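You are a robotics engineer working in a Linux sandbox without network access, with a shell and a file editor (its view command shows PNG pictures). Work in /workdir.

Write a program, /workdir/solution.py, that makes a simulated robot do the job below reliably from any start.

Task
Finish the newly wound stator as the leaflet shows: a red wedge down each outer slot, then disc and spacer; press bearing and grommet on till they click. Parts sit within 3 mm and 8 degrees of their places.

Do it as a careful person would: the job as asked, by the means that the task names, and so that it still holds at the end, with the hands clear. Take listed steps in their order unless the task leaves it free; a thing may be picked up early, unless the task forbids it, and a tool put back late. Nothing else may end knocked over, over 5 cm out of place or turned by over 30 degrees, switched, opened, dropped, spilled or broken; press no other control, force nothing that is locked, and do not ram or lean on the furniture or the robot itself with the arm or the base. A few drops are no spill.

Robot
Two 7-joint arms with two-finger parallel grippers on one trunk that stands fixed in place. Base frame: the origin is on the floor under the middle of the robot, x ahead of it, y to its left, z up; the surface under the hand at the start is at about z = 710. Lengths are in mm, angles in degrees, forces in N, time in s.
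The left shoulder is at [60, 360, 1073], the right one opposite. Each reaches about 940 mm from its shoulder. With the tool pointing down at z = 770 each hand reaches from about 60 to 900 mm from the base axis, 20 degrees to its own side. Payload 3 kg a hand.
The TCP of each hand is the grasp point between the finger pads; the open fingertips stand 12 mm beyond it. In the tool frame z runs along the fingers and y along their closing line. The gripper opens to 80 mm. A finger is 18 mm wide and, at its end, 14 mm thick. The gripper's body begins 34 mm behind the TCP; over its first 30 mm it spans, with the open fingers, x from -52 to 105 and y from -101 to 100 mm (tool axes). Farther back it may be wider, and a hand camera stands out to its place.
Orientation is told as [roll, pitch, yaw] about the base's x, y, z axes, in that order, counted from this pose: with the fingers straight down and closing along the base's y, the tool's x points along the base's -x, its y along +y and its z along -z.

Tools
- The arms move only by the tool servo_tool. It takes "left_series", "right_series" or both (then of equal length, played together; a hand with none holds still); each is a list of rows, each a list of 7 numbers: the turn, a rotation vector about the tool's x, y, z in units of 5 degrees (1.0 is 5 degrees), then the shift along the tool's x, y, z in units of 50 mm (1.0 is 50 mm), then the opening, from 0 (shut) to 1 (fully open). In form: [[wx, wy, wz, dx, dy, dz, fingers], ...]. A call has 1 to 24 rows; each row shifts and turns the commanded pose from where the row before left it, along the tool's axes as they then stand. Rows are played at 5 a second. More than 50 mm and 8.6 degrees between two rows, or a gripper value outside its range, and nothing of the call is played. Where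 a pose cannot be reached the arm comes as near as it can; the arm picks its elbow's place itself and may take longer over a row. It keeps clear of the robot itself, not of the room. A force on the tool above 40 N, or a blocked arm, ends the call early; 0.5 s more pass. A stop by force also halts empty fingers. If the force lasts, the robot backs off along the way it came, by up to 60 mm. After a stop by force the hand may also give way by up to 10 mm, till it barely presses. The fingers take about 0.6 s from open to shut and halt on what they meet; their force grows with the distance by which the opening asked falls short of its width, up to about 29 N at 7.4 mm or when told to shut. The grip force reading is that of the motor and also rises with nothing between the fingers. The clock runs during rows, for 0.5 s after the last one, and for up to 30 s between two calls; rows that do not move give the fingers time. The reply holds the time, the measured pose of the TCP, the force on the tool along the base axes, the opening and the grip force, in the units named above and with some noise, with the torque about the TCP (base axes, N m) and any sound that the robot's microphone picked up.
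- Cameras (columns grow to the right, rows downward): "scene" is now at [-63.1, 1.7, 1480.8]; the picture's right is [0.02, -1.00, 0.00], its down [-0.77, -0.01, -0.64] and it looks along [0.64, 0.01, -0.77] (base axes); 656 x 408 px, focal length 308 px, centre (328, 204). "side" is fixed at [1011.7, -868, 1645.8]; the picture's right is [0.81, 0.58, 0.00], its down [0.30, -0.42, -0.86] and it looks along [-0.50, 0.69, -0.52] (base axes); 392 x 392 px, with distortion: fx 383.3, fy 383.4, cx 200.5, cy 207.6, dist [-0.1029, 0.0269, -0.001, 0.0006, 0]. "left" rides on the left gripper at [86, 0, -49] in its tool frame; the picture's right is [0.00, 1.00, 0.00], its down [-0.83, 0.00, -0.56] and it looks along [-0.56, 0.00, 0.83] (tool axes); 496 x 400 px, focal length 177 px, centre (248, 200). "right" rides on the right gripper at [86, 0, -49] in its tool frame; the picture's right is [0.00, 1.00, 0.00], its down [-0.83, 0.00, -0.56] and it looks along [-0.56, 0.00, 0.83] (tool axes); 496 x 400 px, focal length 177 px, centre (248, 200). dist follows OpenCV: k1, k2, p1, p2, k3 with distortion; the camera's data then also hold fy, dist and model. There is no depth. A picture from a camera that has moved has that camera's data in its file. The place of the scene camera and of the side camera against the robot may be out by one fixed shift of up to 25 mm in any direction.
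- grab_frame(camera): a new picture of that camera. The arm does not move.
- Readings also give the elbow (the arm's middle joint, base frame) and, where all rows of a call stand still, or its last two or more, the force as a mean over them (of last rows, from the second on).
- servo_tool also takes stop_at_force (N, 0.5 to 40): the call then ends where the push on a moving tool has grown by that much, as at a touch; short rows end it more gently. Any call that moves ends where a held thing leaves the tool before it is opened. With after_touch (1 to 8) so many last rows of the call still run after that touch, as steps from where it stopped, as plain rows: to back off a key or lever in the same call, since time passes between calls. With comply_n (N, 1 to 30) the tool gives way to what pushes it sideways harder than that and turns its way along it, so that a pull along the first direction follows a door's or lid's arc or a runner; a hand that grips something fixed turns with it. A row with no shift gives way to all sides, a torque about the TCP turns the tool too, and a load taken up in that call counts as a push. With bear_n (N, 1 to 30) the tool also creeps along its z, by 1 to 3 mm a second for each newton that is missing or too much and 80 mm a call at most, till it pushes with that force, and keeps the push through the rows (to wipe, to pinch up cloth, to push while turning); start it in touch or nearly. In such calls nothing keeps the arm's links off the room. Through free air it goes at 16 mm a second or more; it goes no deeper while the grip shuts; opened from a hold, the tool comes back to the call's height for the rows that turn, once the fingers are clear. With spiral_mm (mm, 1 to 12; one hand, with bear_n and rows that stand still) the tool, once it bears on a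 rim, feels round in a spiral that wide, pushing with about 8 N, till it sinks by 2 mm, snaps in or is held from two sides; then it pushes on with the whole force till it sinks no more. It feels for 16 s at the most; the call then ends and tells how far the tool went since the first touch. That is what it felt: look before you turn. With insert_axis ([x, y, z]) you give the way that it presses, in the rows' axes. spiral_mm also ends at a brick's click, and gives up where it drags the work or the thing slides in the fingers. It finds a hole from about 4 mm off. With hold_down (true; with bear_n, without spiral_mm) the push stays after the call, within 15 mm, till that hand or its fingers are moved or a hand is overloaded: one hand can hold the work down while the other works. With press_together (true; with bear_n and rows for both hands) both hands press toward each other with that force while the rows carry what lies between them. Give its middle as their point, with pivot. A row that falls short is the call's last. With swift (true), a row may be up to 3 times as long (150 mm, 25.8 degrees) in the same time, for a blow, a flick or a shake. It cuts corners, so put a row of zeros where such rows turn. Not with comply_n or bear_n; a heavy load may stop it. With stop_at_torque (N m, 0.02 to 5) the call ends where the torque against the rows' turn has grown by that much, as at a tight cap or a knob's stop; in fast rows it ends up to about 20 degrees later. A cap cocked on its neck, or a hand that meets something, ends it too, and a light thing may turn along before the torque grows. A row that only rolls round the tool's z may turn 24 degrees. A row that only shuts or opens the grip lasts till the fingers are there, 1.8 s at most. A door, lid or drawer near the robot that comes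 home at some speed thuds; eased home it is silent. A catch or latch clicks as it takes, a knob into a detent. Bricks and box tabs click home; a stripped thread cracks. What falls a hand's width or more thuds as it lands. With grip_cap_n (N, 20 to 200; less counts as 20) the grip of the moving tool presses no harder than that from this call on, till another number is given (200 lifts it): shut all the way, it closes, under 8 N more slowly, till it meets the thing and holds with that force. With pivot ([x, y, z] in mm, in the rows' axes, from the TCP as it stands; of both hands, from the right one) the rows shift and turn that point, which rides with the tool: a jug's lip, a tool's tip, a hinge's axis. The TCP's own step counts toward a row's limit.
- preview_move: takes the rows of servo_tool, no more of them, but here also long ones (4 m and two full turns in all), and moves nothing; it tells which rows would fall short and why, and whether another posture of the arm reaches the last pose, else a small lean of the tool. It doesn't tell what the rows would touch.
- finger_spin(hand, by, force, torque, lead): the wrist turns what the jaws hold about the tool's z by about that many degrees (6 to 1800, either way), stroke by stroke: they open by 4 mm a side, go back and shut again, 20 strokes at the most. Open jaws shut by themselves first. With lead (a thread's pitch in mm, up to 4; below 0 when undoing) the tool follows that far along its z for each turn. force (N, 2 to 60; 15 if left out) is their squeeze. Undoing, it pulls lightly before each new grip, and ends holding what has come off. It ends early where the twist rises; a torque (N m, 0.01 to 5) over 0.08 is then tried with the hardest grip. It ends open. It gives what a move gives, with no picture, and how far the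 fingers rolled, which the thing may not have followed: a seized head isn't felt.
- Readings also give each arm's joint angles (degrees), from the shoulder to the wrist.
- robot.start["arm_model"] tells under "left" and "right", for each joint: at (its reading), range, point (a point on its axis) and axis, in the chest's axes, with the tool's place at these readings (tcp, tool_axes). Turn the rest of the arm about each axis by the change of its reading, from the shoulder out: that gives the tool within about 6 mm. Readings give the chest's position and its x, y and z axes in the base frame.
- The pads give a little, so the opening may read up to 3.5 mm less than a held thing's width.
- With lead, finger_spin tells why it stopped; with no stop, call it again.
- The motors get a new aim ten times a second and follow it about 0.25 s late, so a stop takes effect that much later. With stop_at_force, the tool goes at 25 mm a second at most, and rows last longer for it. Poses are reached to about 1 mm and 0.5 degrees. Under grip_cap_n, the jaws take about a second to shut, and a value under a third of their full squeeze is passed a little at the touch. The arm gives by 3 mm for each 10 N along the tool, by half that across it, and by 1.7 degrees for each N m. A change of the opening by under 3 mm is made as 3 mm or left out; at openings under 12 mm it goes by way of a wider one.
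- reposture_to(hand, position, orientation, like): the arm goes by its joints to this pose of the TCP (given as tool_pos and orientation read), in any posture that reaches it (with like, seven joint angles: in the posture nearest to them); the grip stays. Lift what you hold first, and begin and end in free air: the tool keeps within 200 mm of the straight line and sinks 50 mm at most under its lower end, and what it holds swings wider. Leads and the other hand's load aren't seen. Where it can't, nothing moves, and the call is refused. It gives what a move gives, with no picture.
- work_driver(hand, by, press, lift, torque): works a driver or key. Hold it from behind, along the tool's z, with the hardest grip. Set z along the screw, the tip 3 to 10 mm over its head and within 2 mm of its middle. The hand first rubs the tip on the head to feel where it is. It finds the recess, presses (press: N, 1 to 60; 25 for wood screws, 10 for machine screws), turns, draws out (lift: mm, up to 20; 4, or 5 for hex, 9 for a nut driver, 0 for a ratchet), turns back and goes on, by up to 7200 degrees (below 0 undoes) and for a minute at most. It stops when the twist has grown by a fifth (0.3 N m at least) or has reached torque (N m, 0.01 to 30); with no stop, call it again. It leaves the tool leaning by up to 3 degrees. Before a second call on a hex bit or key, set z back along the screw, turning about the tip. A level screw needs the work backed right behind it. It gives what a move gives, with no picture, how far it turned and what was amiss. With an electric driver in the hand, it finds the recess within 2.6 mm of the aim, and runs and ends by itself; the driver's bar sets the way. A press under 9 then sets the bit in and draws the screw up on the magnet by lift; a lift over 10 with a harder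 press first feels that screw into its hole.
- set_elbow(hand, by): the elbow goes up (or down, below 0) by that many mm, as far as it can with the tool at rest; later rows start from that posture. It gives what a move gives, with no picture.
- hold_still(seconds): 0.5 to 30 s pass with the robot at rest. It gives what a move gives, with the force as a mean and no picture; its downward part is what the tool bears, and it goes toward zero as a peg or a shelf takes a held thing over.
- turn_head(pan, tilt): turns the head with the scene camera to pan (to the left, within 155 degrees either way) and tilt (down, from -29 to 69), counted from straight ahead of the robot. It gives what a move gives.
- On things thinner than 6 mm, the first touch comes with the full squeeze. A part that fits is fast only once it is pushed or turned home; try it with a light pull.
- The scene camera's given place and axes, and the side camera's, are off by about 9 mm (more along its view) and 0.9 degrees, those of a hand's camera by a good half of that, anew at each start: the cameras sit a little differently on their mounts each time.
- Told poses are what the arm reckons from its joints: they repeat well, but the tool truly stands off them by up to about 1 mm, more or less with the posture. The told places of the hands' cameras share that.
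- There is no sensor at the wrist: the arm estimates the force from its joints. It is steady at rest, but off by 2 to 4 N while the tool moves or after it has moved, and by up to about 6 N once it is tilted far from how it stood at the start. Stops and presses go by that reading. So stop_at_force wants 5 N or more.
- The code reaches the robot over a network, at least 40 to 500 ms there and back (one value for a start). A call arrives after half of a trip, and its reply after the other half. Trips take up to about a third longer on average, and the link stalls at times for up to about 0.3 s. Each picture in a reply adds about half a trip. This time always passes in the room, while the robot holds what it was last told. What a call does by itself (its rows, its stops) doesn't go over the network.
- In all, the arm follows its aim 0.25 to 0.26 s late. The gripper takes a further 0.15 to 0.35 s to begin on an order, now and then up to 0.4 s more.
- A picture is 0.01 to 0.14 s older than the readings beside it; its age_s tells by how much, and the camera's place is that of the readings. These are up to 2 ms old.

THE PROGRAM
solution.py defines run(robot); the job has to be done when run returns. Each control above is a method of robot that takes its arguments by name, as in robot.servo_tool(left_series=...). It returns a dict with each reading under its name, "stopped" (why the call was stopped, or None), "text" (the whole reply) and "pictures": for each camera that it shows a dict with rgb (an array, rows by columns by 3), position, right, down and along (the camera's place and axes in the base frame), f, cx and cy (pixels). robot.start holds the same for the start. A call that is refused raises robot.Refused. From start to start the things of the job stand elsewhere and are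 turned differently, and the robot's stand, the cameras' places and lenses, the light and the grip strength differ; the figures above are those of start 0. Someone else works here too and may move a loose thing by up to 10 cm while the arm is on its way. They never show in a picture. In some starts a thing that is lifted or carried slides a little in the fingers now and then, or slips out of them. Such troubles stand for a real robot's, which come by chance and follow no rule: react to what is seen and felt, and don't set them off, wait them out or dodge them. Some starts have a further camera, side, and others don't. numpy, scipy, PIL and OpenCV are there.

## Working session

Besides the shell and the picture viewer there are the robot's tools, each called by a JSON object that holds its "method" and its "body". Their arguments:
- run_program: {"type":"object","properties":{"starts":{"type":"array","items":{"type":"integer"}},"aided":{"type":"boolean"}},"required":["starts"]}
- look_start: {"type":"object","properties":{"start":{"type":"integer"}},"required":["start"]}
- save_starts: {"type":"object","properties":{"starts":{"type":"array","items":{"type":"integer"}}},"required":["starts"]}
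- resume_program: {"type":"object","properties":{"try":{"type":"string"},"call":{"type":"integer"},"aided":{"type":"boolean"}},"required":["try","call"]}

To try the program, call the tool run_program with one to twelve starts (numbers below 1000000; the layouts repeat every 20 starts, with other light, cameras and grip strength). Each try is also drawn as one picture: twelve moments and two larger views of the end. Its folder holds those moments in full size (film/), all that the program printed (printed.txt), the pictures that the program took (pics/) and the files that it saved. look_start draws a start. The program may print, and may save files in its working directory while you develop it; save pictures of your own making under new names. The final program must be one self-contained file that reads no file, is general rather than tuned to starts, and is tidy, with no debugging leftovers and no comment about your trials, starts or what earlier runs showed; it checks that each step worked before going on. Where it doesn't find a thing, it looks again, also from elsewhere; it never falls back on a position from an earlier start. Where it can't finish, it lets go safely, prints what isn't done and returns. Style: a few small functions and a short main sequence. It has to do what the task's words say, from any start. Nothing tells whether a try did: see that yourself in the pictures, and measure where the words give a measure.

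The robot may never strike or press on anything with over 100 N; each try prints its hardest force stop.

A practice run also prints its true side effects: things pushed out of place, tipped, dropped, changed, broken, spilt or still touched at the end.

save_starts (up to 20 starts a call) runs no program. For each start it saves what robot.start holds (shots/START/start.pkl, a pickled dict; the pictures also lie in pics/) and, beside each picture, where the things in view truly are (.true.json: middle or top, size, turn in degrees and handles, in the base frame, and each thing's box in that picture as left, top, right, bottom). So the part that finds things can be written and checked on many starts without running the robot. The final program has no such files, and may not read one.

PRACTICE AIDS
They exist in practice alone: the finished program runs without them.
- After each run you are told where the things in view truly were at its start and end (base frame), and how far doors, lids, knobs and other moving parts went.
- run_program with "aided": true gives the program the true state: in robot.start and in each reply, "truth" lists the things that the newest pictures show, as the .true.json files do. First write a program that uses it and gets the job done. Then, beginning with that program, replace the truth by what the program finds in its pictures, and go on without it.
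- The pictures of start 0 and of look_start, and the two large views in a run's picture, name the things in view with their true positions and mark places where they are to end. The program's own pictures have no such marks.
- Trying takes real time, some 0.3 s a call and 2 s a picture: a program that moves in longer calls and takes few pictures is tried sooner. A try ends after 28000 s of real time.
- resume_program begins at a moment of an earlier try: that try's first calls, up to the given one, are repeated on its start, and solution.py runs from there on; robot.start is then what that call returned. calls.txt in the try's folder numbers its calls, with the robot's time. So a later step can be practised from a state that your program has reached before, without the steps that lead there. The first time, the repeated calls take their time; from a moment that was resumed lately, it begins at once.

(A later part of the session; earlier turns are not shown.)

```bash
cd /workdir && cat build.sh && wc -l src/*.py && cat src/a_head.py src/b_view.py src/c_stator.py
```

```text
#!/bin/bash
# build.sh dev [extra.py] | final
if [ "$1" = dev ]; then cat src/[a-z]_*.py dev_tail.py $2 > solution.py; else cat src/[a-z]_*.py | grep -v '#DEV' | cat -s > /tmp/s.py; python tidy.py /tmp/s.py solution.py; fi
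python -m py_compile solution.py
   54 src/a_head.py
   64 src/b_view.py
   97 src/c_stator.py
  124 src/d_parts.py
   48 src/e_find.py
   99 src/f_wedge.py
   46 src/g_room.py
  125 src/m_hand.py
   72 src/n_setup.py
  147 src/p_fetch.py
  137 src/q_wedges.py
  135 src/r_rings.py
   50 src/z_main.py
 1198 total
"""Finish a wound stator: twelve wedges, disc, spacer, bearing and grommet.

Lengths are in mm and angles in degrees, in the robot's base frame.
"""
from collections import namedtuple
from itertools import chain

import cv2
import numpy as np
from scipy.ndimage import gaussian_filter1d, map_coordinates
from scipy.optimize import least_squares
from scipy.spatial import ConvexHull
from scipy.spatial.transform import Rotation
from scipy.special import expit

DEV = [] #DEV
UP = np.array([0.0, 0.0, 1.0])
TABLE, BOARD, RACK, BLOCK = 710.0, 718.0, 730.0, 750.0   # heights of the tops
FACE, SHOULDER, SHAFT_END = 768.0, 788.0, 838.0          # heights on the stator


# ---------------------------------------------------------------- geometry

def heading(angle):
    """Level unit vector(s) at the given angle(s) from the x axis."""
    a = np.radians(angle)
    return np.stack([np.cos(a), np.sin(a), 0 * a], -1)


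def turn(vector):
    """Rotation matrix of a rotation vector in degrees."""
    return Rotation.from_rotvec(np.radians(vector)).as_matrix()


def turn_vector(matrix):
    return np.degrees(Rotation.from_matrix(matrix).as_rotvec())


def tool_axes(yaw=0.0, pitch=0.0, roll=0.0):
    """Tool axes (as columns) for an orientation as the robot tells it."""
    return Rotation.from_euler("xyz", [roll, pitch, yaw], degrees=True).as_matrix() @ np.diag([-1.0, 1.0, -1.0])


def at_height(point, z):
    return np.array([point[0], point[1], z], float)


def level_distance(a, b):
    return np.linalg.norm((np.asarray(a) - b)[..., :2], axis=-1)


def unit(v):
    return v / np.maximum(np.linalg.norm(v, axis=-1, keepdims=True), 1e-9)


# ---------------------------------------------------------------- pictures

class View:
    """A hand camera's picture. tool: the hand's position and axes; mount: the camera's shift and turn on the hand."""

    def __init__(self, picture, tool, mount):
        self.picture, self.tool, self.rgb = picture, tool, picture["rgb"]
        self.origin, self.axes = tool[0] + tool[1] @ mount[:3], tool[1] @ turn(mount[3:])
        self.f, self.centre = picture["f"], np.array([picture["cx"], picture["cy"]])

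    def mounted(self, mount):
        return View(self.picture, self.tool, mount)

    def project(self, points):
        local = (points - self.origin) @ self.axes
        return self.centre + self.f * local[..., :2] / np.maximum(local[..., 2:], 1.0)

    def shows(self, points, margin=4):
        pixel = self.project(points)
        return ((pixel > margin) & (pixel < np.array(self.rgb.shape[1::-1]) - margin)).all(-1)

    def on_level(self, pixel, z):
        """The point at height z that a pixel looks at."""
        ray = self.axes @ np.r_[(pixel - self.centre) / self.f, 1.0]
        return self.origin + ray * (z - self.origin[2]) / ray[2]

    def sample(self, image, points):
        return sample(image, self.project(points))


def sample(image, pixels):
    """Bilinear values of an image at pixel positions."""
    if image.ndim == 3:
        return np.stack([sample(image[..., c], pixels) for c in range(image.shape[2])], -1)
    return map_coordinates(image, [pixels[..., 1] - 0.5, pixels[..., 0] - 0.5], output=np.float32, order=1, mode="nearest")


def level_grid(centre, half_x, half_y, step):
    """Points of a level rectangle round a centre, as an array of rows (x) and columns (y)."""
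    x, y = np.mgrid[-int(half_x / step):int(half_x / step) + 1, -int(half_y / step):int(half_y / step) + 1]
    return centre + step * np.stack([x, y, 0 * x], -1)


def profiles(view, image, points, tangents, outwards, reach):
    """Image profiles across model edges: offsets (px), profiles, the edges' pixels and their normals."""
    pixel = view.project(points)
    along = unit(view.project(points + 0.1 * tangents) - pixel)
    normal = along[:, ::-1] * [1, -1]
    normal *= np.sign(np.sum(normal * (view.project(points + 0.1 * outwards) - pixel), 1) + 1e-9)[:, None]
    offsets = np.arange(-reach - 2, reach + 2.01, 0.25)
    line = pixel[:, None] + offsets[:, None] * normal[:, None]
    values = np.mean([sample(image, line + s * along[:, None]) for s in (-0.7, 0.0, 0.7)], 0)
    return offsets, values, pixel, normal


def peaks(offsets, response):
    """Sub-pixel place and height of each row's maximum; the height is 0 where it lies at an end."""
    offsets, response = offsets[7:-7], response[:, 7:-7]
    i, row = np.argmax(response[:, 1:-1], 1) + 1, np.arange(len(response))
    before, top, after = response[row, i - 1], response[row, i], response[row, i + 1]
    shift = np.clip(0.5 * (before - after) / np.minimum(before - 2 * top + after, -1e-6), -1, 1)
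    return offsets[i] + 0.25 * shift, np.where((top >= before) & (top >= after), top, 0)


# ---------------------------------------------------------------- seeing the stator

def face_pattern():
    """Marks on the stator's face: points, directions from dark to bright, and which are thin slits."""
    marks = []
    for k in range(6):
        marks += [(20.5 * heading(60 * k - 18.0) + 4.1 * heading(a), heading(a), False) for a in np.arange(0.0, 360, 30)]
        marks += [(27.0 * heading(60 * k + 12.0) + 1.3 * heading(a), heading(a), False) for a in np.arange(0.0, 360, 60)]
    for a in np.arange(0.0, 360, 15):
        marks += [(66 * heading(a + b), -heading(a + b), False) for b in (3.75, 7.5, 11.25)]
        marks += [(r * heading(a), heading(a + 90), True) for r in ((64.9,) if a % 30 else (52.0, 62.5, 64.5))]
    return tuple(np.array(column) for column in zip(*marks))


MARKS, MARK_NORMALS, SLITS = face_pattern()


def face_points(pose):
    """The marks for a stator pose: centre of the face, then its turn as a rotation vector."""
    return pose[:3] + MARKS @ turn(pose[3:6]).T


def find_marks(view, pose, reach, covered):
    """Where the marks show in a picture: (which were found, their pixels, their normals)."""
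    points, normals = face_points(pose), MARK_NORMALS @ turn(pose[3:6]).T
    offsets, values, pixel, normal = profiles(view, view.rgb.min(2), points, np.cross(normals, UP), normals, reach)
    edge = 4 * gaussian_filter1d(values, 2.4, axis=1, order=1)
    slit = 16 * gaussian_filter1d(values, 3.0, axis=1, order=2)
    offset, strength = peaks(offsets, np.where(SLITS[:, None], slit, edge))
    found = (strength > 0.1 * values.max(1) + 1) & view.shows(points) & (level_distance(points, pose[:3]) > covered)
    rise = (view.origin - points) / (view.origin - points)[:, 2:]
    for height in np.arange(0, 72, 3):
        radius = level_distance(points + height * rise, pose[:3])
        found &= radius > (11.5 if height < 20 else 9)                             # behind the shaft
        if 0 < height <= 6:
            found &= (np.abs(radius - 57.2) > 3.2) & (np.abs(radius - 42.5) > 6.5)  # behind the windings
    return found, pixel + offset[:, None] * normal, normal


def mark_errors(view, pose, marks, bloom):
    """Pixel errors of found marks; bright steel looks wider by `bloom` pixels."""
    found, pixel, normal = marks
    return (np.sum((view.project(face_points(pose)) - pixel) * normal, 1) - bloom * ~SLITS)[found]


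def fit_face(view, pose, slack, reaches=(3, 2, 1.5), covered=0.0):
    """Refine a stator pose, each number within about its slack. Gives pose, marks and the count that fit."""
    x = np.zeros(7)
    for reach in reaches:
        marks = find_marks(view, pose + x[:6], reach, covered)
        x = least_squares(lambda x: np.r_[mark_errors(view, pose + x[:6], marks, x[6]), 0.25 * x / np.r_[slack, 0.3]],
                          x, loss="soft_l1", f_scale=reach / 12).x
    return pose + x[:6], marks, int(np.sum(np.abs(mark_errors(view, pose + x[:6], marks, x[6])) < 0.4))


def spot_face(view, near, half, step):
    """Rough stator pose from its bright rings within `half` of a point, and how well it matches."""
    grid = level_grid(at_height(near, FACE), half + 70, half + 70, step)
    seen = view.sample(view.rgb.min(2), grid) * view.shows(grid)
    pattern = level_grid(np.zeros(3), 70, 70, step)
    best = (-1.0, None)
    for scale in np.arange(0.9, 1.11, 0.02):
        r = np.linalg.norm(pattern, axis=-1) / scale
        steel = np.where(r < 10, 0.4, (r < 35) | (np.abs(r - 51.5) < 2.5) | (np.abs(r - 63) < 3)).astype(np.float32)
        match = cv2.matchTemplate(seen, cv2.GaussianBlur(steel, (0, 0), 1), cv2.TM_CCOEFF_NORMED)
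        _, score, _, (col, row) = cv2.minMaxLoc(match)
        if score > best[0]:
            best = score, view.origin + (grid[row + len(r) // 2, col + len(r) // 2] - view.origin) / scale
    score, centre = best
    yaws = np.arange(-30.0, 30, 1)
    holes = centre + 20.5 * heading(yaws[:, None] + np.arange(-18.0, 340, 60))
    darkness = gaussian_filter1d(view.sample(view.rgb.min(2), holes).sum(1), 4, mode="wrap")
    return np.r_[centre, 0, 0, yaws[np.argmin(darkness)]], score


def solve_mount(views, mount, near):
    """How the camera really sits, and the stator's pose, from pictures of its face at several turns of the hand."""
    sights = []
    for view in views:
        pose, marks, count = fit_face(view, spot_face(view, near, 30, 0.8)[0], [9, 9, 9, 1, 1, 4], (4, 3, 2, 1.5, 1.5))
        if count > 80:
            sights.append((view, marks, pose))
    if len(sights) < len(views) - 1:
        return None

    def errors(x):
        """x: the mount, the face's middle and turn, the bloom, and how far each told pose is out."""
        slips = x[11:].reshape(-1, 3)
        return np.concatenate([mark_errors(view.mounted(x[:6]), np.r_[x[6:9] + slip, 0, 0, x[9]], marks, x[10])
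                               for (view, marks, _), slip in zip(sights, slips)] + [x[8:9] - FACE, 2 * x[11:]])

    rough = np.median([pose for _, _, pose in sights], 0)
    start = np.r_[mount, rough[:2], FACE, rough[5], np.zeros(1 + 3 * len(sights))]
    fit = least_squares(errors, start, loss="soft_l1", f_scale=0.3, ftol=1e-5)
    return (fit.x[:6], np.r_[fit.x[6:9], 0, 0, fit.x[9]]) if np.median(np.abs(fit.fun)) < 0.6 else None
```

```bash
cd /workdir && cat src/f_wedge.py src/q_wedges.py
```

```text
# ---------------------------------------------------------------- seeing wedges

def wedge_corners(centre, axes, low=-17.0):
    """Corners of a wedge from a station of its length on; the axes are width, thickness, length."""
    stations = [low, *(s for s in (-14, 14, 17) if s > low)]
    taper = np.interp(stations, [-17, -14, 14, 17], [0.63, 1, 1, 0.63])
    local = [(4 * t * a, t * b, s) for s, t in zip(stations, taper) for a in (-1, 1) for b in (-1, 1)]
    return centre + np.array(local) @ axes.T


def standing(yaw):
    """Axes of an upright wedge whose width lies along the given heading."""
    return np.stack([heading(yaw), heading(yaw + 90), UP], 1)


def outline_distance(view, corners, pixels):
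    """Signed pixel distance from the outline of a convex body."""
    lines = ConvexHull(view.project(corners)).equations
    return (pixels @ lines[:, :2].T + lines[:, 2]).max(1)


def fit_red(views, shape, slack, border=4):
    """Fit a red convex body, shape(x) -> corners, with x within about its slack. Gives x and the match (0 to 1)."""
    x, count = np.zeros(len(slack)), len(slack)
    for _ in range(2):
        patches = []
        for view in views:
            pixel = view.project(shape(x))
            low = np.clip(pixel.min(0) - border, 0, np.array(view.rgb.shape[1::-1]) - 3).astype(int)
            high = np.clip(pixel.max(0) + border + 1, low + 3, view.rgb.shape[1::-1]).astype(int)
            rows, cols = np.mgrid[low[1]:high[1], low[0]:high[0]].reshape(2, -1)
            pixels = np.stack([cols, rows], 1) + 0.5
            near = outline_distance(view, shape(x), pixels) < border
            if near.sum() < 12:
                return x, 0.0
            patches.append((view, pixels[near], np.maximum(redness(view.rgb[rows[near], cols[near]].astype(float)), 0)))
        seen = np.concatenate([red for _, _, red in patches])

        def drawn(x):
            return np.concatenate([expit(-outline_distance(v, shape(x), p) / 0.45) for v, p, _ in patches])

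        fit = least_squares(lambda p: np.r_[p[count] * drawn(p[:count]) - seen, 0.1 * p[:count] / slack], np.r_[x, 0.5])
        x = fit.x[:count]
    match = np.corrcoef(drawn(x), seen + 1e-6 * np.arange(len(seen)) / len(seen))[0, 1]
    return x, match * min(1.0, fit.x[count] / 0.2)


def fit_racked(views, guess, yaw):
    """Middle and axes of a wedge that stands in a rack near the guess, or None."""
    guess = at_height(guess, BOARD + 17)

    def pose(x):
        return guess + x[:3], standing(yaw) @ turn([x[3], x[4], 0])

    x, match = fit_red(views, lambda x: wedge_corners(*pose(x), low=-5), [4, 4, 0.3, 1, 0.7])
    DEV.append(('rack',round(match,2),x[2:])) #DEV
    return pose(x) if match > 0.7 else None


def spot_racked(views, near, allowed):
    """Middles of the wedges that stand in a rack round a point."""
    grid = level_grid(at_height(near, BOARD + 17), 150, 180, 1.0)
    votes = [np.mean([view.sample(np.maximum(redness(view.rgb.astype(np.float32)), 0), grid + h * UP)
                      for h in (-2, 2, 6, 10, 14)], 0) * view.shows(grid) for view in views]
    votes = cv2.GaussianBlur(np.min(votes, 0), (0, 0), 1) * allowed(grid)
    tops = np.argwhere((votes >= cv2.dilate(votes, np.ones((25, 25)))) & (votes > 0.08))
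    found = [fit_racked(views, grid[i], 0.0) for i in sorted(map(tuple, tops), key=lambda i: -votes[i])[:12]]
    return [pose[0] for pose in found if pose]


def fit_flat(views, guess):
    """The pose of a wedge that lies near the guess."""
    headings = np.arange(0.0, 180, 10)
    lines = guess + np.arange(-16.0, 17, 2)[:, None, None] * heading(headings)
    yaw = headings[np.argmax(sum(redness(view.sample(view.rgb, lines)).sum(0) for view in views))]

    def pose(x):
        return guess + x[:3], np.stack([heading(yaw + 90), UP, heading(yaw)], 1) @ turn([x[3], x[4], 0])

    x, match = fit_red(views, lambda x: wedge_corners(*pose(x)), [6, 6, 4, 3, 15], border=7)
    centre, axes = pose(x)
    return Place(centre, axes[:, 1], (match - 0.68) * (axes[2, 1] > 0.7), axes[:, 2])


def height_in_slot(views, mouth, yaw):
    """How far the wedge in a slot stands above its seat, or None if the slot is empty.

    Glare or the shaft can hide a wedge and copper can look red, so three pictures have to agree."""
    heights = np.arange(8.0, 34, 0.5)
    points = mouth + heights[:, None, None] * UP + 0.8 * heading(yaw + np.arange(0, 360, 60))
    red = np.array([redness(view.sample(view.rgb, points)).max(1) for view in views])
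    shades = np.median(red[:, heights < 14], 1)
    DEV.append(('%.2f'%np.sort(shades)[-3],)) #DEV
    if np.sum(shades > 0.22) < 3:
        return None
    top = heights[np.argmax(np.cumsum(red[shades > 0.22].min(0) - 0.17))]
    DEV.append(('/%.0f,'%(FACE + top - WEDGE.seat - 17),)) #DEV
    return FACE + top - WEDGE.seat - 17


# ---------------------------------------------------------------- wedges

SLOT_RADIUS = 62.0
SLOTS = (-15, -45, -75, 15, 45, 75, -165, -135, -105, 165, 135, 105)   # the far six, then the near six


def slot_pose(hand, angle):
    """Mouth of the slot at this angle of the stator, and the heading of its width."""
    return hand.stator[:3] + SLOT_RADIUS * heading(angle + hand.stator[5]), angle + hand.stator[5] - 90 * np.sign(angle)


def draw_wedge(hand, guess, yaw, pitch):
    """Draw a wedge from the rack. Gives its lower end and its axes in the tool's frame, or None.

    The hand leans, so that it can hold the wedge deep and still pass the shaft."""
    axes, reach = tool_axes(yaw, pitch), 13.5 * UP + 7 * np.sign(pitch) * heading(yaw)
    hand.opening = 16
    hand.travel(guess + reach + 55 * UP + 60 * hand.sign * heading(yaw + 90), axes)
    views = [hand.look()]
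    hand.move(guess + reach + 35 * UP, axes)
    seen = fit_racked(views + [hand.look()], guess, yaw)
    if seen is None:
        return None
    wedge, lean = seen
    hand.settle(-axes.T @ reach, wedge + 10 * lean[:, 2] + 10 * UP, axes, (0.7, 0.4))
    if not hand.move(at_height(hand.pos, wedge[2] + reach[2]), axes, stride=5, stop_at_force=8):
        hand.move(hand.pos + 40 * UP)
        return None
    hand.grip(0)
    tip = hand.axes.T @ (wedge - 17 * lean[:, 2] - hand.pos) * [1, 0, 1]
    gripped = 0.5 < hand.width < 3.5
    hand.robot.note('take',wedge,'red wedge',hand,hand.width,DEV,np.array(hand.reading[hand.side+'_joint angles']).round()) #DEV
    if not gripped:
        hand.grip(16)
    hand.move(hand.pos + 18 * UP, axes, stride=6)
    return (tip, axes.T @ standing(yaw)) if gripped else None


def get_wedge(hand, bench, angle):
    """A wedge for a slot: the next from the rack on its side, else one that lies about.

    Gives the hand that holds it, and its lower end and its axes in the tool's frame."""
    side, far = np.sign(angle), abs(angle) < 90
    own = hand if hand.sign == side else hand.other
    farthest = at_height(bench.middle, 790) + 62 * heading(15 * side), tool_axes(-75 * side, -30)
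    hand = own.other if far and own.other.spare_reach(*farthest) > 0 else own   # the own wrist would be folded tight
    for _ in range(4):
        if not bench.wedges[side]:
            survey_rack(own, bench, side)
        if not bench.wedges[side]:
            break
        held = draw_wedge(hand, bench.wedges[side].pop(0), bench.racks[side][1], -30 if far else 30)
        if held:
            return hand, *held
        bench.wedges[side] = []
    for _ in range(3):
        hand, held = fetch(own, bench, WEDGE)
        if hand is own:
            hand.park()
            return hand, np.array([held.centre[0] - 17, 0, 11]), np.array([[0, 0, 1], [-side, 0, 0], [0, -side, 0]])
        lay_down(hand, bench, held, own.sign)
    raise Unfinished("a wedge could not be picked up")


def set_wedge(hand, tip, wedge_axes, angle):
    """Guide the held wedge into a slot and let it slide home. It may have slid in the fingers, so it is felt down from well above."""
    for attempt in range(24):
        mouth, yaw = slot_pose(hand, angle)
        axes = standing(yaw) @ wedge_axes.T
        hand.travel(mouth + 25 * UP - axes @ tip, axes)
        if hand.width < 0.5:
            raise Slipped("a part left the fingers")
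        measure_stator(hand, hand.look())
        hand.robot.note('  carried',hand.pos+hand.axes@tip+17*UP,'red wedge',hand,DEV,frame=standing(yaw)) #DEV
        mouth, yaw = slot_pose(hand, angle)
        axes = standing(yaw) @ wedge_axes.T
        mouth += standing(yaw) @ (np.sqrt(attempt) * heading(137.5 * attempt) * [0.7, 0.35, 0])
        hand.settle(tip, mouth + 16 * UP, axes, (0.4, 0.3))
        for force in (5, 8):
            hand.move(at_height(hand.pos, mouth[2] + 22.5), axes, stride=1.5, stop_at_force=force)
            depth = mouth[2] - (hand.pos + hand.axes @ tip)[2]
            hand.robot.say('  slot',angle,attempt,force,'depth %.1f'%depth,standing(yaw).T@(hand.pos + hand.axes @ tip-mouth),hand.stator[[0,1,2,5]],DEV,np.array(hand.reading[hand.side+'_joint angles']).round()) #DEV
            if not 1.5 < depth < 5:   # in between, the tapered end is in the slot and only rubs
                break
        if depth > 4.5:
            hand.grip(hand.width + 12)
            hand.move(hand.pos + 40 * UP, axes, stride=15)
            return
    raise Unfinished("a wedge does not go into its slot")


def push_wedge(hand, bench, angle):
    """Push a wedge that stands too high down its slot with the shut fingertips."""
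    home = at_height(slot_pose(hand, angle)[0], WEDGE.seat + 17)
    axes = max((tool_axes(yaw) for yaw in (0, -60, 60)), key=lambda axes: bench.clearance(home + 12 * UP, axes, 0))
    hand.opening = 0
    hand.travel(home + 45 * UP, axes)
    hand.feel_down(home[2] - 1)
    for force in (8, 15, 25):
        if hand.tip[2] > home[2] + 2:
            hand.stay(8, bear_n=force)
    proud = hand.tip[2] - home[2]
    hand.robot.say(' pushed',angle,proud) #DEV
    hand.move(hand.pos + 40 * UP)
    if proud > 3:
        raise Unfinished("a wedge does not go all the way down its slot")


def empty_slots(hand, bench):
    """Look at all slots, push home what stands too high, and give the slots that lack a wedge."""
    hand.opening = 80
    views = [view for ahead, aside in ((75, 25), (10, 45), (-70, 45))
             for view in look_twice(hand, bench.middle + [ahead, 0, 0], aside=aside)]
    measure_stator(hand, views[1])
    heights = {angle: height_in_slot(views, *slot_pose(hand, angle)) for angle in SLOTS}
    hand.robot.say('slots',DEV) #DEV
    for angle, height in heights.items():
        if height is not None and height > 2.7:
            push_wedge(hand, bench, angle)
    return [angle for angle, height in heights.items() if height is None]


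def fit_wedges(hand, bench):
    empty = SLOTS
    for _ in range(8):
        try:
            for angle in [a for a in empty if (abs(a) < 90) == (abs(empty[0]) < 90)]:
                set_wedge(*get_wedge(hand, bench, angle), angle)
        except Slipped:
            hand.robot.say('SLIPPED') #DEV
            pass   # the look at the slots shows whether it fell in
        empty = empty_slots(hand, bench)
        if not empty:
            return
    raise Unfinished(f"{len(empty)} slots still lack a wedge")
```

```bash
cd /workdir && cat src/d_parts.py src/e_find.py src/g_room.py src/m_hand.py
```

```text
# ---------------------------------------------------------------- seeing the round parts

def greenness(rgb):
    r, g, b = np.moveaxis(rgb, -1, 0)
    return (g - np.maximum(r, b)) / (g + 15)


def yellowness(rgb):
    r, g, b = np.moveaxis(rgb, -1, 0)
    return (1.5 * g - 0.5 * r - b - 4 * np.maximum(g - r, 0)) / (r + 15)


def redness(rgb):
    """About 0.6 on a wedge, 0.3 on the bearing's seal, and 0 or less on wood and copper."""
    r, g, b = np.moveaxis(rgb, -1, 0)
    return (r - g - 2 * np.abs(g - b)) / (r + 15)


def orangeness(rgb):
    r, g, b = np.moveaxis(rgb, -1, 0)
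    return (r - g - 0.7 * np.abs(g - b)) / (r + 15)


def blackness(rgb):
    return -0.5 * np.log(rgb.max(-1) + 8)


# grip: width where it is held; overlap: how far down its side the fingers reach; leeway: how much less will do
# seat: height of its middle when fitted
# circles: (radius, height over the middle, side of the part from which it shows whole)
# band: radius and height of a circle on which the colour measure is at least `pale`
Part = namedtuple("Part", "name radius height grip overlap leeway seat circles colour band pale")
DISC = Part("disc", 28.0, 10.0, 27.0, 4.0, 2.5, 773.0, [(13.5, 5, 1), (10.7, 5, 1), (28, -4, 0), (10.7, -5, -1)],
            greenness, (21, -3), 0.06)
SPACER = Part("spacer", 14.5, 10.0, 29.0, 4.0, 2.5, 783.0, [(r, 5 * s, s) for r in (14.4, 10.7) for s in (1, -1)],
              yellowness, (12.6, 5), 0.12)
BEARING = Part("bearing", 17.5, 11.0, 35.0, 10.0, 6.5, 794.0, [(r, 5.4 * s, s) for r in (17.2, 14.8, 10.9, 7.9) for s in (1, -1)],
               orangeness, (12.8, 5), 0.17)
GROMMET = Part("grommet", 11.5, 15.0, 23.0, 10.5, 6.0, 835.0, [(10, 7.5, 1), (4, 7.5, 1), (11.5, -7.5, -1), (7.9, -7.5, -1)],
               blackness, (5, 0), -2.4)
WEDGE = Part("wedge", 17.0, 2.0, 8.0, 4.5, 4.5, 767.0, [], redness, (2, 1), 0.2)

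# axis: where the part's upper side faces; along: the way a wedge's length runs
Place = namedtuple("Place", "centre axis score along", defaults=[np.zeros(3)])


def lies_level(place):
    return abs(place.axis[2]) > np.cos(np.radians(8))


def cross_axes(axis):
    """Two unit vectors square to an axis and to each other."""
    first = unit(np.cross(axis, [0.31, 0.95, 0.0]) + 1e-6)
    return first, np.cross(axis, first)


def edge_tensor(view):
    """Products of the colour gradients at each pixel, on a logarithmic brightness scale."""
    if not hasattr(view, "tensor"):
        smooth = np.log(cv2.GaussianBlur(view.rgb.astype(np.float32), (0, 0), 0.7) + 12)
        du, dv = (cv2.Scharr(smooth, -1, *order) / 32 for order in ((1, 0), (0, 1)))
        view.tensor = np.stack([(du * du).mean(2), (du * dv).mean(2), (dv * dv).mean(2)], -1)
    return view.tensor


def outline_edges(view, part, centres, axes):
    """For many poses at once, along the part's outline: the picture's gradient energy across it and along it,
    each point's weight, and the way the outline runs in the picture."""
    centres, axes = centres[:, None], axes[:, None]
    first, second = cross_axes(axes)
    angle = np.linspace(0, 2 * np.pi, 32, endpoint=False)[:, None]
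    out, tangent = np.cos(angle) * first + np.sin(angle) * second, np.cos(angle) * second - np.sin(angle) * first
    points, tangents, weights = [], [], []
    for radius, height, side in part.circles:
        circle = centres + radius * out + height * axes
        sight = view.origin - circle
        whole = side * np.sum(sight * axes, -1) >= 0
        near_half = (np.sum(sight * out, -1) > 0) & (radius > 0.85 * part.radius)
        points.append(circle), tangents.append(tangent), weights.append(whole | near_half)
    flank = unit(np.cross(axes, view.origin - centres))
    steps = np.linspace(-0.4, 0.4, 4)[:, None] * part.height
    for side in (-1, 1):
        points.append(centres + side * flank * part.grip / 2 + steps * axes), tangents.append(axes + 0 * steps)
        weights.append(0 * points[-1][..., 0] + np.linalg.norm(np.cross(axes, unit(view.origin - centres)), axis=-1))
    points, tangents, weights = (np.concatenate(c, 1) for c in (points, tangents, weights))
    pixel = view.project(points)
    u, v = np.moveaxis(unit(view.project(points + 0.1 * tangents) - pixel), -1, 0)
    uu, uv, vv = np.moveaxis(sample(edge_tensor(view), pixel), -1, 0) * view.shows(points)
    across, along = uu * v * v - 2 * uv * u * v + vv * u * u, uu * u * u + 2 * uv * u * v + vv * v * v
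    return np.abs(across), np.abs(along), weights, np.arctan2(v, u)


def sharpness(view, part, centres, axes):
    """Peaks where the outline lies on the picture's edges."""
    across, along, weights, _ = outline_edges(view, part, centres, axes)
    return np.average((across + 1e-5) ** 0.25 - (along + 1e-5) ** 0.25, 1, weights)


def likeness(view, part, centre, axis):
    """Near 1 where edges, however faint, follow the outline in every direction that it takes."""
    across, along, weights, direction = outline_edges(view, part, centre[None], axis[None])
    follows = (across - 3 * along) / (across + 3 * along + 3e-4)
    shares = [weights * np.cos(direction - a) ** 8 for a in np.radians([0, 30, 60, 90, 120, 150])]
    return np.mean(np.sort([np.sum(share * follows) / (share.sum() + 1) for share in shares])[:4])


def fit_part(views, part, centre, axis, spread, lean, count=240, rounds=14):
    """The best pose near a guess, by a shrinking random search; spread is in mm per axis, lean in degrees."""
    random = np.random.default_rng(0)
    tilts = np.array(cross_axes(axis))
    spread = np.r_[np.ones(3) * spread, np.radians([lean, lean])]
    mean, cover = np.zeros(5), np.diag(spread ** 2)
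    for _ in range(rounds):
        x = np.vstack([mean, random.multivariate_normal(mean, cover, count)])
        centres, axes = centre + x[:, :3], unit(axis + x[:, 3:] @ tilts)
        score = np.mean([sharpness(view, part, centres, axes) for view in views], 0)
        score -= 0.002 * np.sum((x / spread) ** 2, 1)
        best = x[np.argsort(-score)[:count // 10]]
        cover = 0.2 * cover + 0.8 * (best - mean).T @ (best - mean) / len(best)
        mean = best.mean(0)
    centre, axis = centre + mean[:3], unit(axis + mean[3:] @ tilts)
    return Place(centre, axis, np.mean([likeness(view, part, centre, axis) for view in views]))



def own_colour(views, part, place):
    """The part's colour measure on the circle where it should show its own colour."""
    first, second = cross_axes(place.axis)
    angle = np.linspace(0, 2 * np.pi, 24, endpoint=False)[:, None]
    radius, height = part.band
    points = place.centre + height * place.axis + radius * (np.cos(angle) * first + np.sin(angle) * second)
    return np.median([part.colour(view.sample(view.rgb, points)) for view in views])


def fit_ring(views, part, guess, quick=False):
    """The pose of a ring that lies near the guess, whichever way up."""
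    def best_of(axes):
        return max((fit_part(views, part, guess, axis, 4, 9, count=120, rounds=8) for axis in axes), key=lambda p: p.score)

    axes = [UP] + [unit(2 * UP + heading(a)) for a in range(0, 0 if quick else 360, 90)]
    place = best_of(axes + [-axis for axis in axes if part in (DISC, GROMMET)])
    if not quick:
        if place.score < 0.3:
            place = max(place, best_of(heading(np.arange(0, 360, 30))), key=lambda p: p.score)
        place = fit_part(views, part, place.centre, place.axis, 2, 5)
    if part in (SPACER, BEARING) and place.axis[2] < 0:
        place = place._replace(axis=-place.axis)
    return place if own_colour(views, part, place) > part.pale else place._replace(score=0.0)


def colour_contrast(view, part, grid):
    """How much more of the part's colour each grid point has on a ring round it than on most sides farther out."""
    colour = part.colour(view.sample(view.rgb, grid))
    offset = level_grid(np.zeros(3), part.radius + 12, part.radius + 12, 1.5)
    r = np.linalg.norm(offset, axis=-1)
    band = np.abs(r - part.band[0]) < (5 if part is GROMMET else 2)
    sides = [(np.abs(r - part.radius - 8) < 3) & (offset @ heading(a) > 0.85 * r) for a in range(0, 360, 60)]
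    inner, *outer = (cv2.filter2D(colour, -1, mask / mask.sum()) for mask in [band] + sides)
    return np.sqrt(np.maximum(inner - np.sort(outer, 0)[-2], 0)) * view.shows(grid, 12)


def colour_spots(views, part, near, allowed):
    """The places round a point where the views agree best on a spot of the part's colour."""
    floors = (TABLE, TABLE + 4, BOARD, BOARD + 8, RACK, BLOCK, FACE + 5)
    grids = np.array([level_grid(at_height(near, z + part.height / 2 + part.band[1]), 170, 190, 1.5) for z in floors])
    contrast = np.array([np.mean([colour_contrast(view, part, grid) for view in views], 0) * allowed(grid, z)
                         for grid, z in zip(grids, floors)])
    best = contrast.max(0)
    tops = np.argwhere((best >= cv2.dilate(best, np.ones((17, 17)))) & (best > 0.1))
    tops = sorted(map(tuple, tops), key=lambda i: -best[i])[:14]
    return [grids[np.argmax(contrast[:, i, j]), i, j] - part.band[1] * UP for i, j in tops]


# ---------------------------------------------------------------- keeping clear of things

def box_points(*spans):
    return np.stack(np.meshgrid(*(np.linspace(a, b, 2 + int(abs(b - a) / 9)) for a, b in spans)), -1).reshape(-1, 3)


FINGERTIP = np.array([0.0, 0.0, 12.0])
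GRIPPER = np.concatenate([box_points((-20, 20), (-101, 101), (-90, -34)),     # body
                          box_points((-32, 32), (-65, 65), (-130, -65)),      # wrist
                          box_points((-52, -31), (-16, 16), (-85, -43)),      # plug
                          box_points((20, 105), (-25, 25), (-70, -34))])      # camera


class Bench:
    """What stands on the table: the stator on its block, the leaflet behind it, and a rack on either side."""

    def __init__(self, middle):
        self.middle = at_height(middle, 0)
        self.racks = {}    # side: middle and heading
        self.wedges = {}   # side: the wedges that are left in its rack, nearest to the stator first

    def distance(self, points):
        """Rough distance of points from these things."""
        x, y, z = np.moveaxis(points - self.middle, -1, 0)
        r = np.hypot(x, y)
        distances = [np.max([np.abs(x) - 70, np.abs(y) - 70, z - BLOCK], 0),
                     np.maximum(r - 66, z - FACE - np.where(r > 58, 16, 5)),
                     np.maximum(r - 8, z - SHAFT_END),
                     np.max([0.866 * (91 - x) + 0.5 * (z - TABLE), np.abs(y - 52) - 210, z - 976], 0)]
        for middle, yaw in self.racks.values():
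            across, along = (np.abs((points - middle) @ heading(yaw + a)) for a in (0, 90))
            distances.append(np.max([across - 12, along - 93, z - RACK], 0))
        return np.min(distances, 0)

    def clearance(self, pos, axes, opening):
        fingers = [box_points((-9, 9), (s * opening / 2, s * (opening / 2 + 14)), (-34, 12)) for s in (-1, 1)]
        return self.distance(pos + np.vstack([GRIPPER, *fingers]) @ axes.T).min()

    def may_lie(self, points, floor, views):
        """At which points a part could lie on a floor of this height and show in all views."""
        seen = np.all([self.distance(points + t * unit(view.origin - points)) > -1 for view in views for t in (0, 40, 80)], 0)
        if floor < RACK:
            return seen
        return seen & (self.distance(points * [1, 1, 0] + (floor - 2) * UP) < 0) & (points[..., 0] < self.middle[0] + 70)


# ---------------------------------------------------------------- moving

class Unfinished(Exception):
    """A step that could not be done."""


class Slipped(Exception):
    """The thing in the fingers has left them."""


class Hand:
    """One arm with its gripper and camera."""

    def __init__(self, robot, side):
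        self.robot, self.side, self.reading = robot, side, robot.start
        self.sign = 1 if side == "left" else -1
        self.opening = float(np.clip(self.width, 0, 80))
        told = robot.start["pictures"][side]
        self.mount = np.r_[self.axes.T @ (told["position"] - self.pos),
                           turn_vector(self.axes.T @ np.stack([told["right"], told["down"], told["along"]], 1))]
        self.other = None    # the other hand
        self.clicked = False
        self.stator = None   # pose of the stator's face as this hand last measured it

    @property
    def pos(self):
        return np.array(self.reading[self.side + "_tool_pos"])

    @property
    def axes(self):
        return tool_axes(*self.reading[self.side + "_orientation"][::-1])

    @property
    def width(self):
        return self.reading[self.side + "_grip_width"]

    @property
    def tip(self):
        return self.pos + self.axes @ FINGERTIP

    def spare_reach(self, pos, axes):
        """How much farther the wrist could be from the shoulder at this pose."""
        return 803 - np.linalg.norm(pos - 210 * axes[:, 2] - [60, 360 * self.sign, 1073])

    def play(self, steps, **options):
        """Play steps of (turn, shift) in the tool's axes. True if they ran to their end."""
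        rows = [[*map(float, np.r_[np.asarray(w) / 5, np.asarray(d) / 50]), self.opening / 80] for w, d in steps]
        for first in range(0, len(rows), 24):
            self.reading = self.robot.servo_tool(**{self.side + "_series": rows[first:first + 24]}, **options)
            self.clicked |= any(line.startswith("heard") and ("snap" in line or "click" in line)
                                for line in self.reading["text"].splitlines())
            if "held thing left" in self.reading["text"]:
                self.grip(self.width + 8)
                raise Slipped("a part left the fingers")
            if self.reading["stopped"]:
                return False
        return True

    def steps(self, poses, stride):
        """Steps that lead in straight lines through poses of (position, axes)."""
        steps, pos, axes = [], self.pos, self.axes
        for to_pos, to_axes in poses:
            spin = turn_vector(axes.T @ to_axes)
            count = int(np.ceil(max(np.linalg.norm(to_pos - pos) / stride, np.linalg.norm(spin) / 8, 1)))
            steps += [(spin / count, (axes @ turn(spin * i / count)).T @ (to_pos - pos) / count) for i in range(count)]
            pos, axes = to_pos, to_axes
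        return steps

    def move(self, pos, axes=None, stride=40, **options):
        return self.play(self.steps([(pos, self.axes if axes is None else axes)], stride), **options)

    def stay(self, rows, **options):
        return self.play([(np.zeros(3), np.zeros(3))] * rows, **options)

    def feel_down(self, z, stride=2):
        """Lower the fingertips to a height, or until they touch something. True if they got there."""
        return self.move(self.pos + (z - self.tip[2]) * UP, stride=stride, stop_at_force=5)

    def travel(self, pos, axes, over=870.0):
        """Up to a safe height, across and down, with the other hand out of the way."""
        self.other.park()
        over = max(over, pos[2])
        for _ in range(2):
            poses = [(at_height(self.pos, over), self.axes)] if self.pos[2] < over - 3 else []
            poses += [(at_height(pos, over), axes)] + ([(pos, axes)] if pos[2] < over - 1 else [])
            self.play(self.steps(poses, 40))
            if np.linalg.norm(self.pos - pos) < 5 and np.linalg.norm(turn_vector(axes.T @ self.axes)) < 3:
                return
            self.robot.say('TRAVEL FAILED',pos,self.pos,self.reading['stopped'],self.reading[self.side+'_joint angles']) #DEV
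            self.park()
        raise Unfinished(f"the {self.side} hand could not get to {np.round(pos)}")

    def settle(self, point, target, axes, tolerance):
        """Bring a point (tool frame) onto a level target, within a tolerance across and along the closing line.

        The arm lands up to 0.5 mm off its aim; a short wiggle draws that error anew."""
        across = unit(axes[:, 1] * [1, 1, 0])
        frame = np.stack([np.cross(across, UP), across])
        for attempt in range(12):
            error = target - self.pos - self.axes @ point
            if (np.abs(frame @ error) < np.array(tolerance) * (1 + attempt / 12)).all() and abs(error[2]) < 1:
                break
            goal = target - axes @ point
            self.play(self.steps([(goal + 2.2 * heading(137.0 * attempt), axes), (goal, axes)], 40))
        DEV.append(('settle',attempt)) #DEV

    def grip(self, opening):
        """Set the opening in mm and wait for the fingers."""
        self.opening = opening
        self.stay(4)

    def look(self):
        picture = self.robot.grab_frame(camera=self.side)["pictures"][self.side]
        self.robot.log(self) #DEV
        return View(picture, (self.pos, self.axes), self.mount)

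    def park(self):
        """Out of the other hand's way, and back into the arm's plain posture."""
        rest = [590, 560 * self.sign, 1000]
        if np.linalg.norm(self.pos - rest) > 20:
            self.move(at_height(self.pos, max(self.pos[2], 950)))
            self.reading = self.robot.reposture_to(hand=self.side, position=rest, orientation=[0, 0, 0],
                                                   like=[-20, 10, 0, 120, 0, 50, -20])
```

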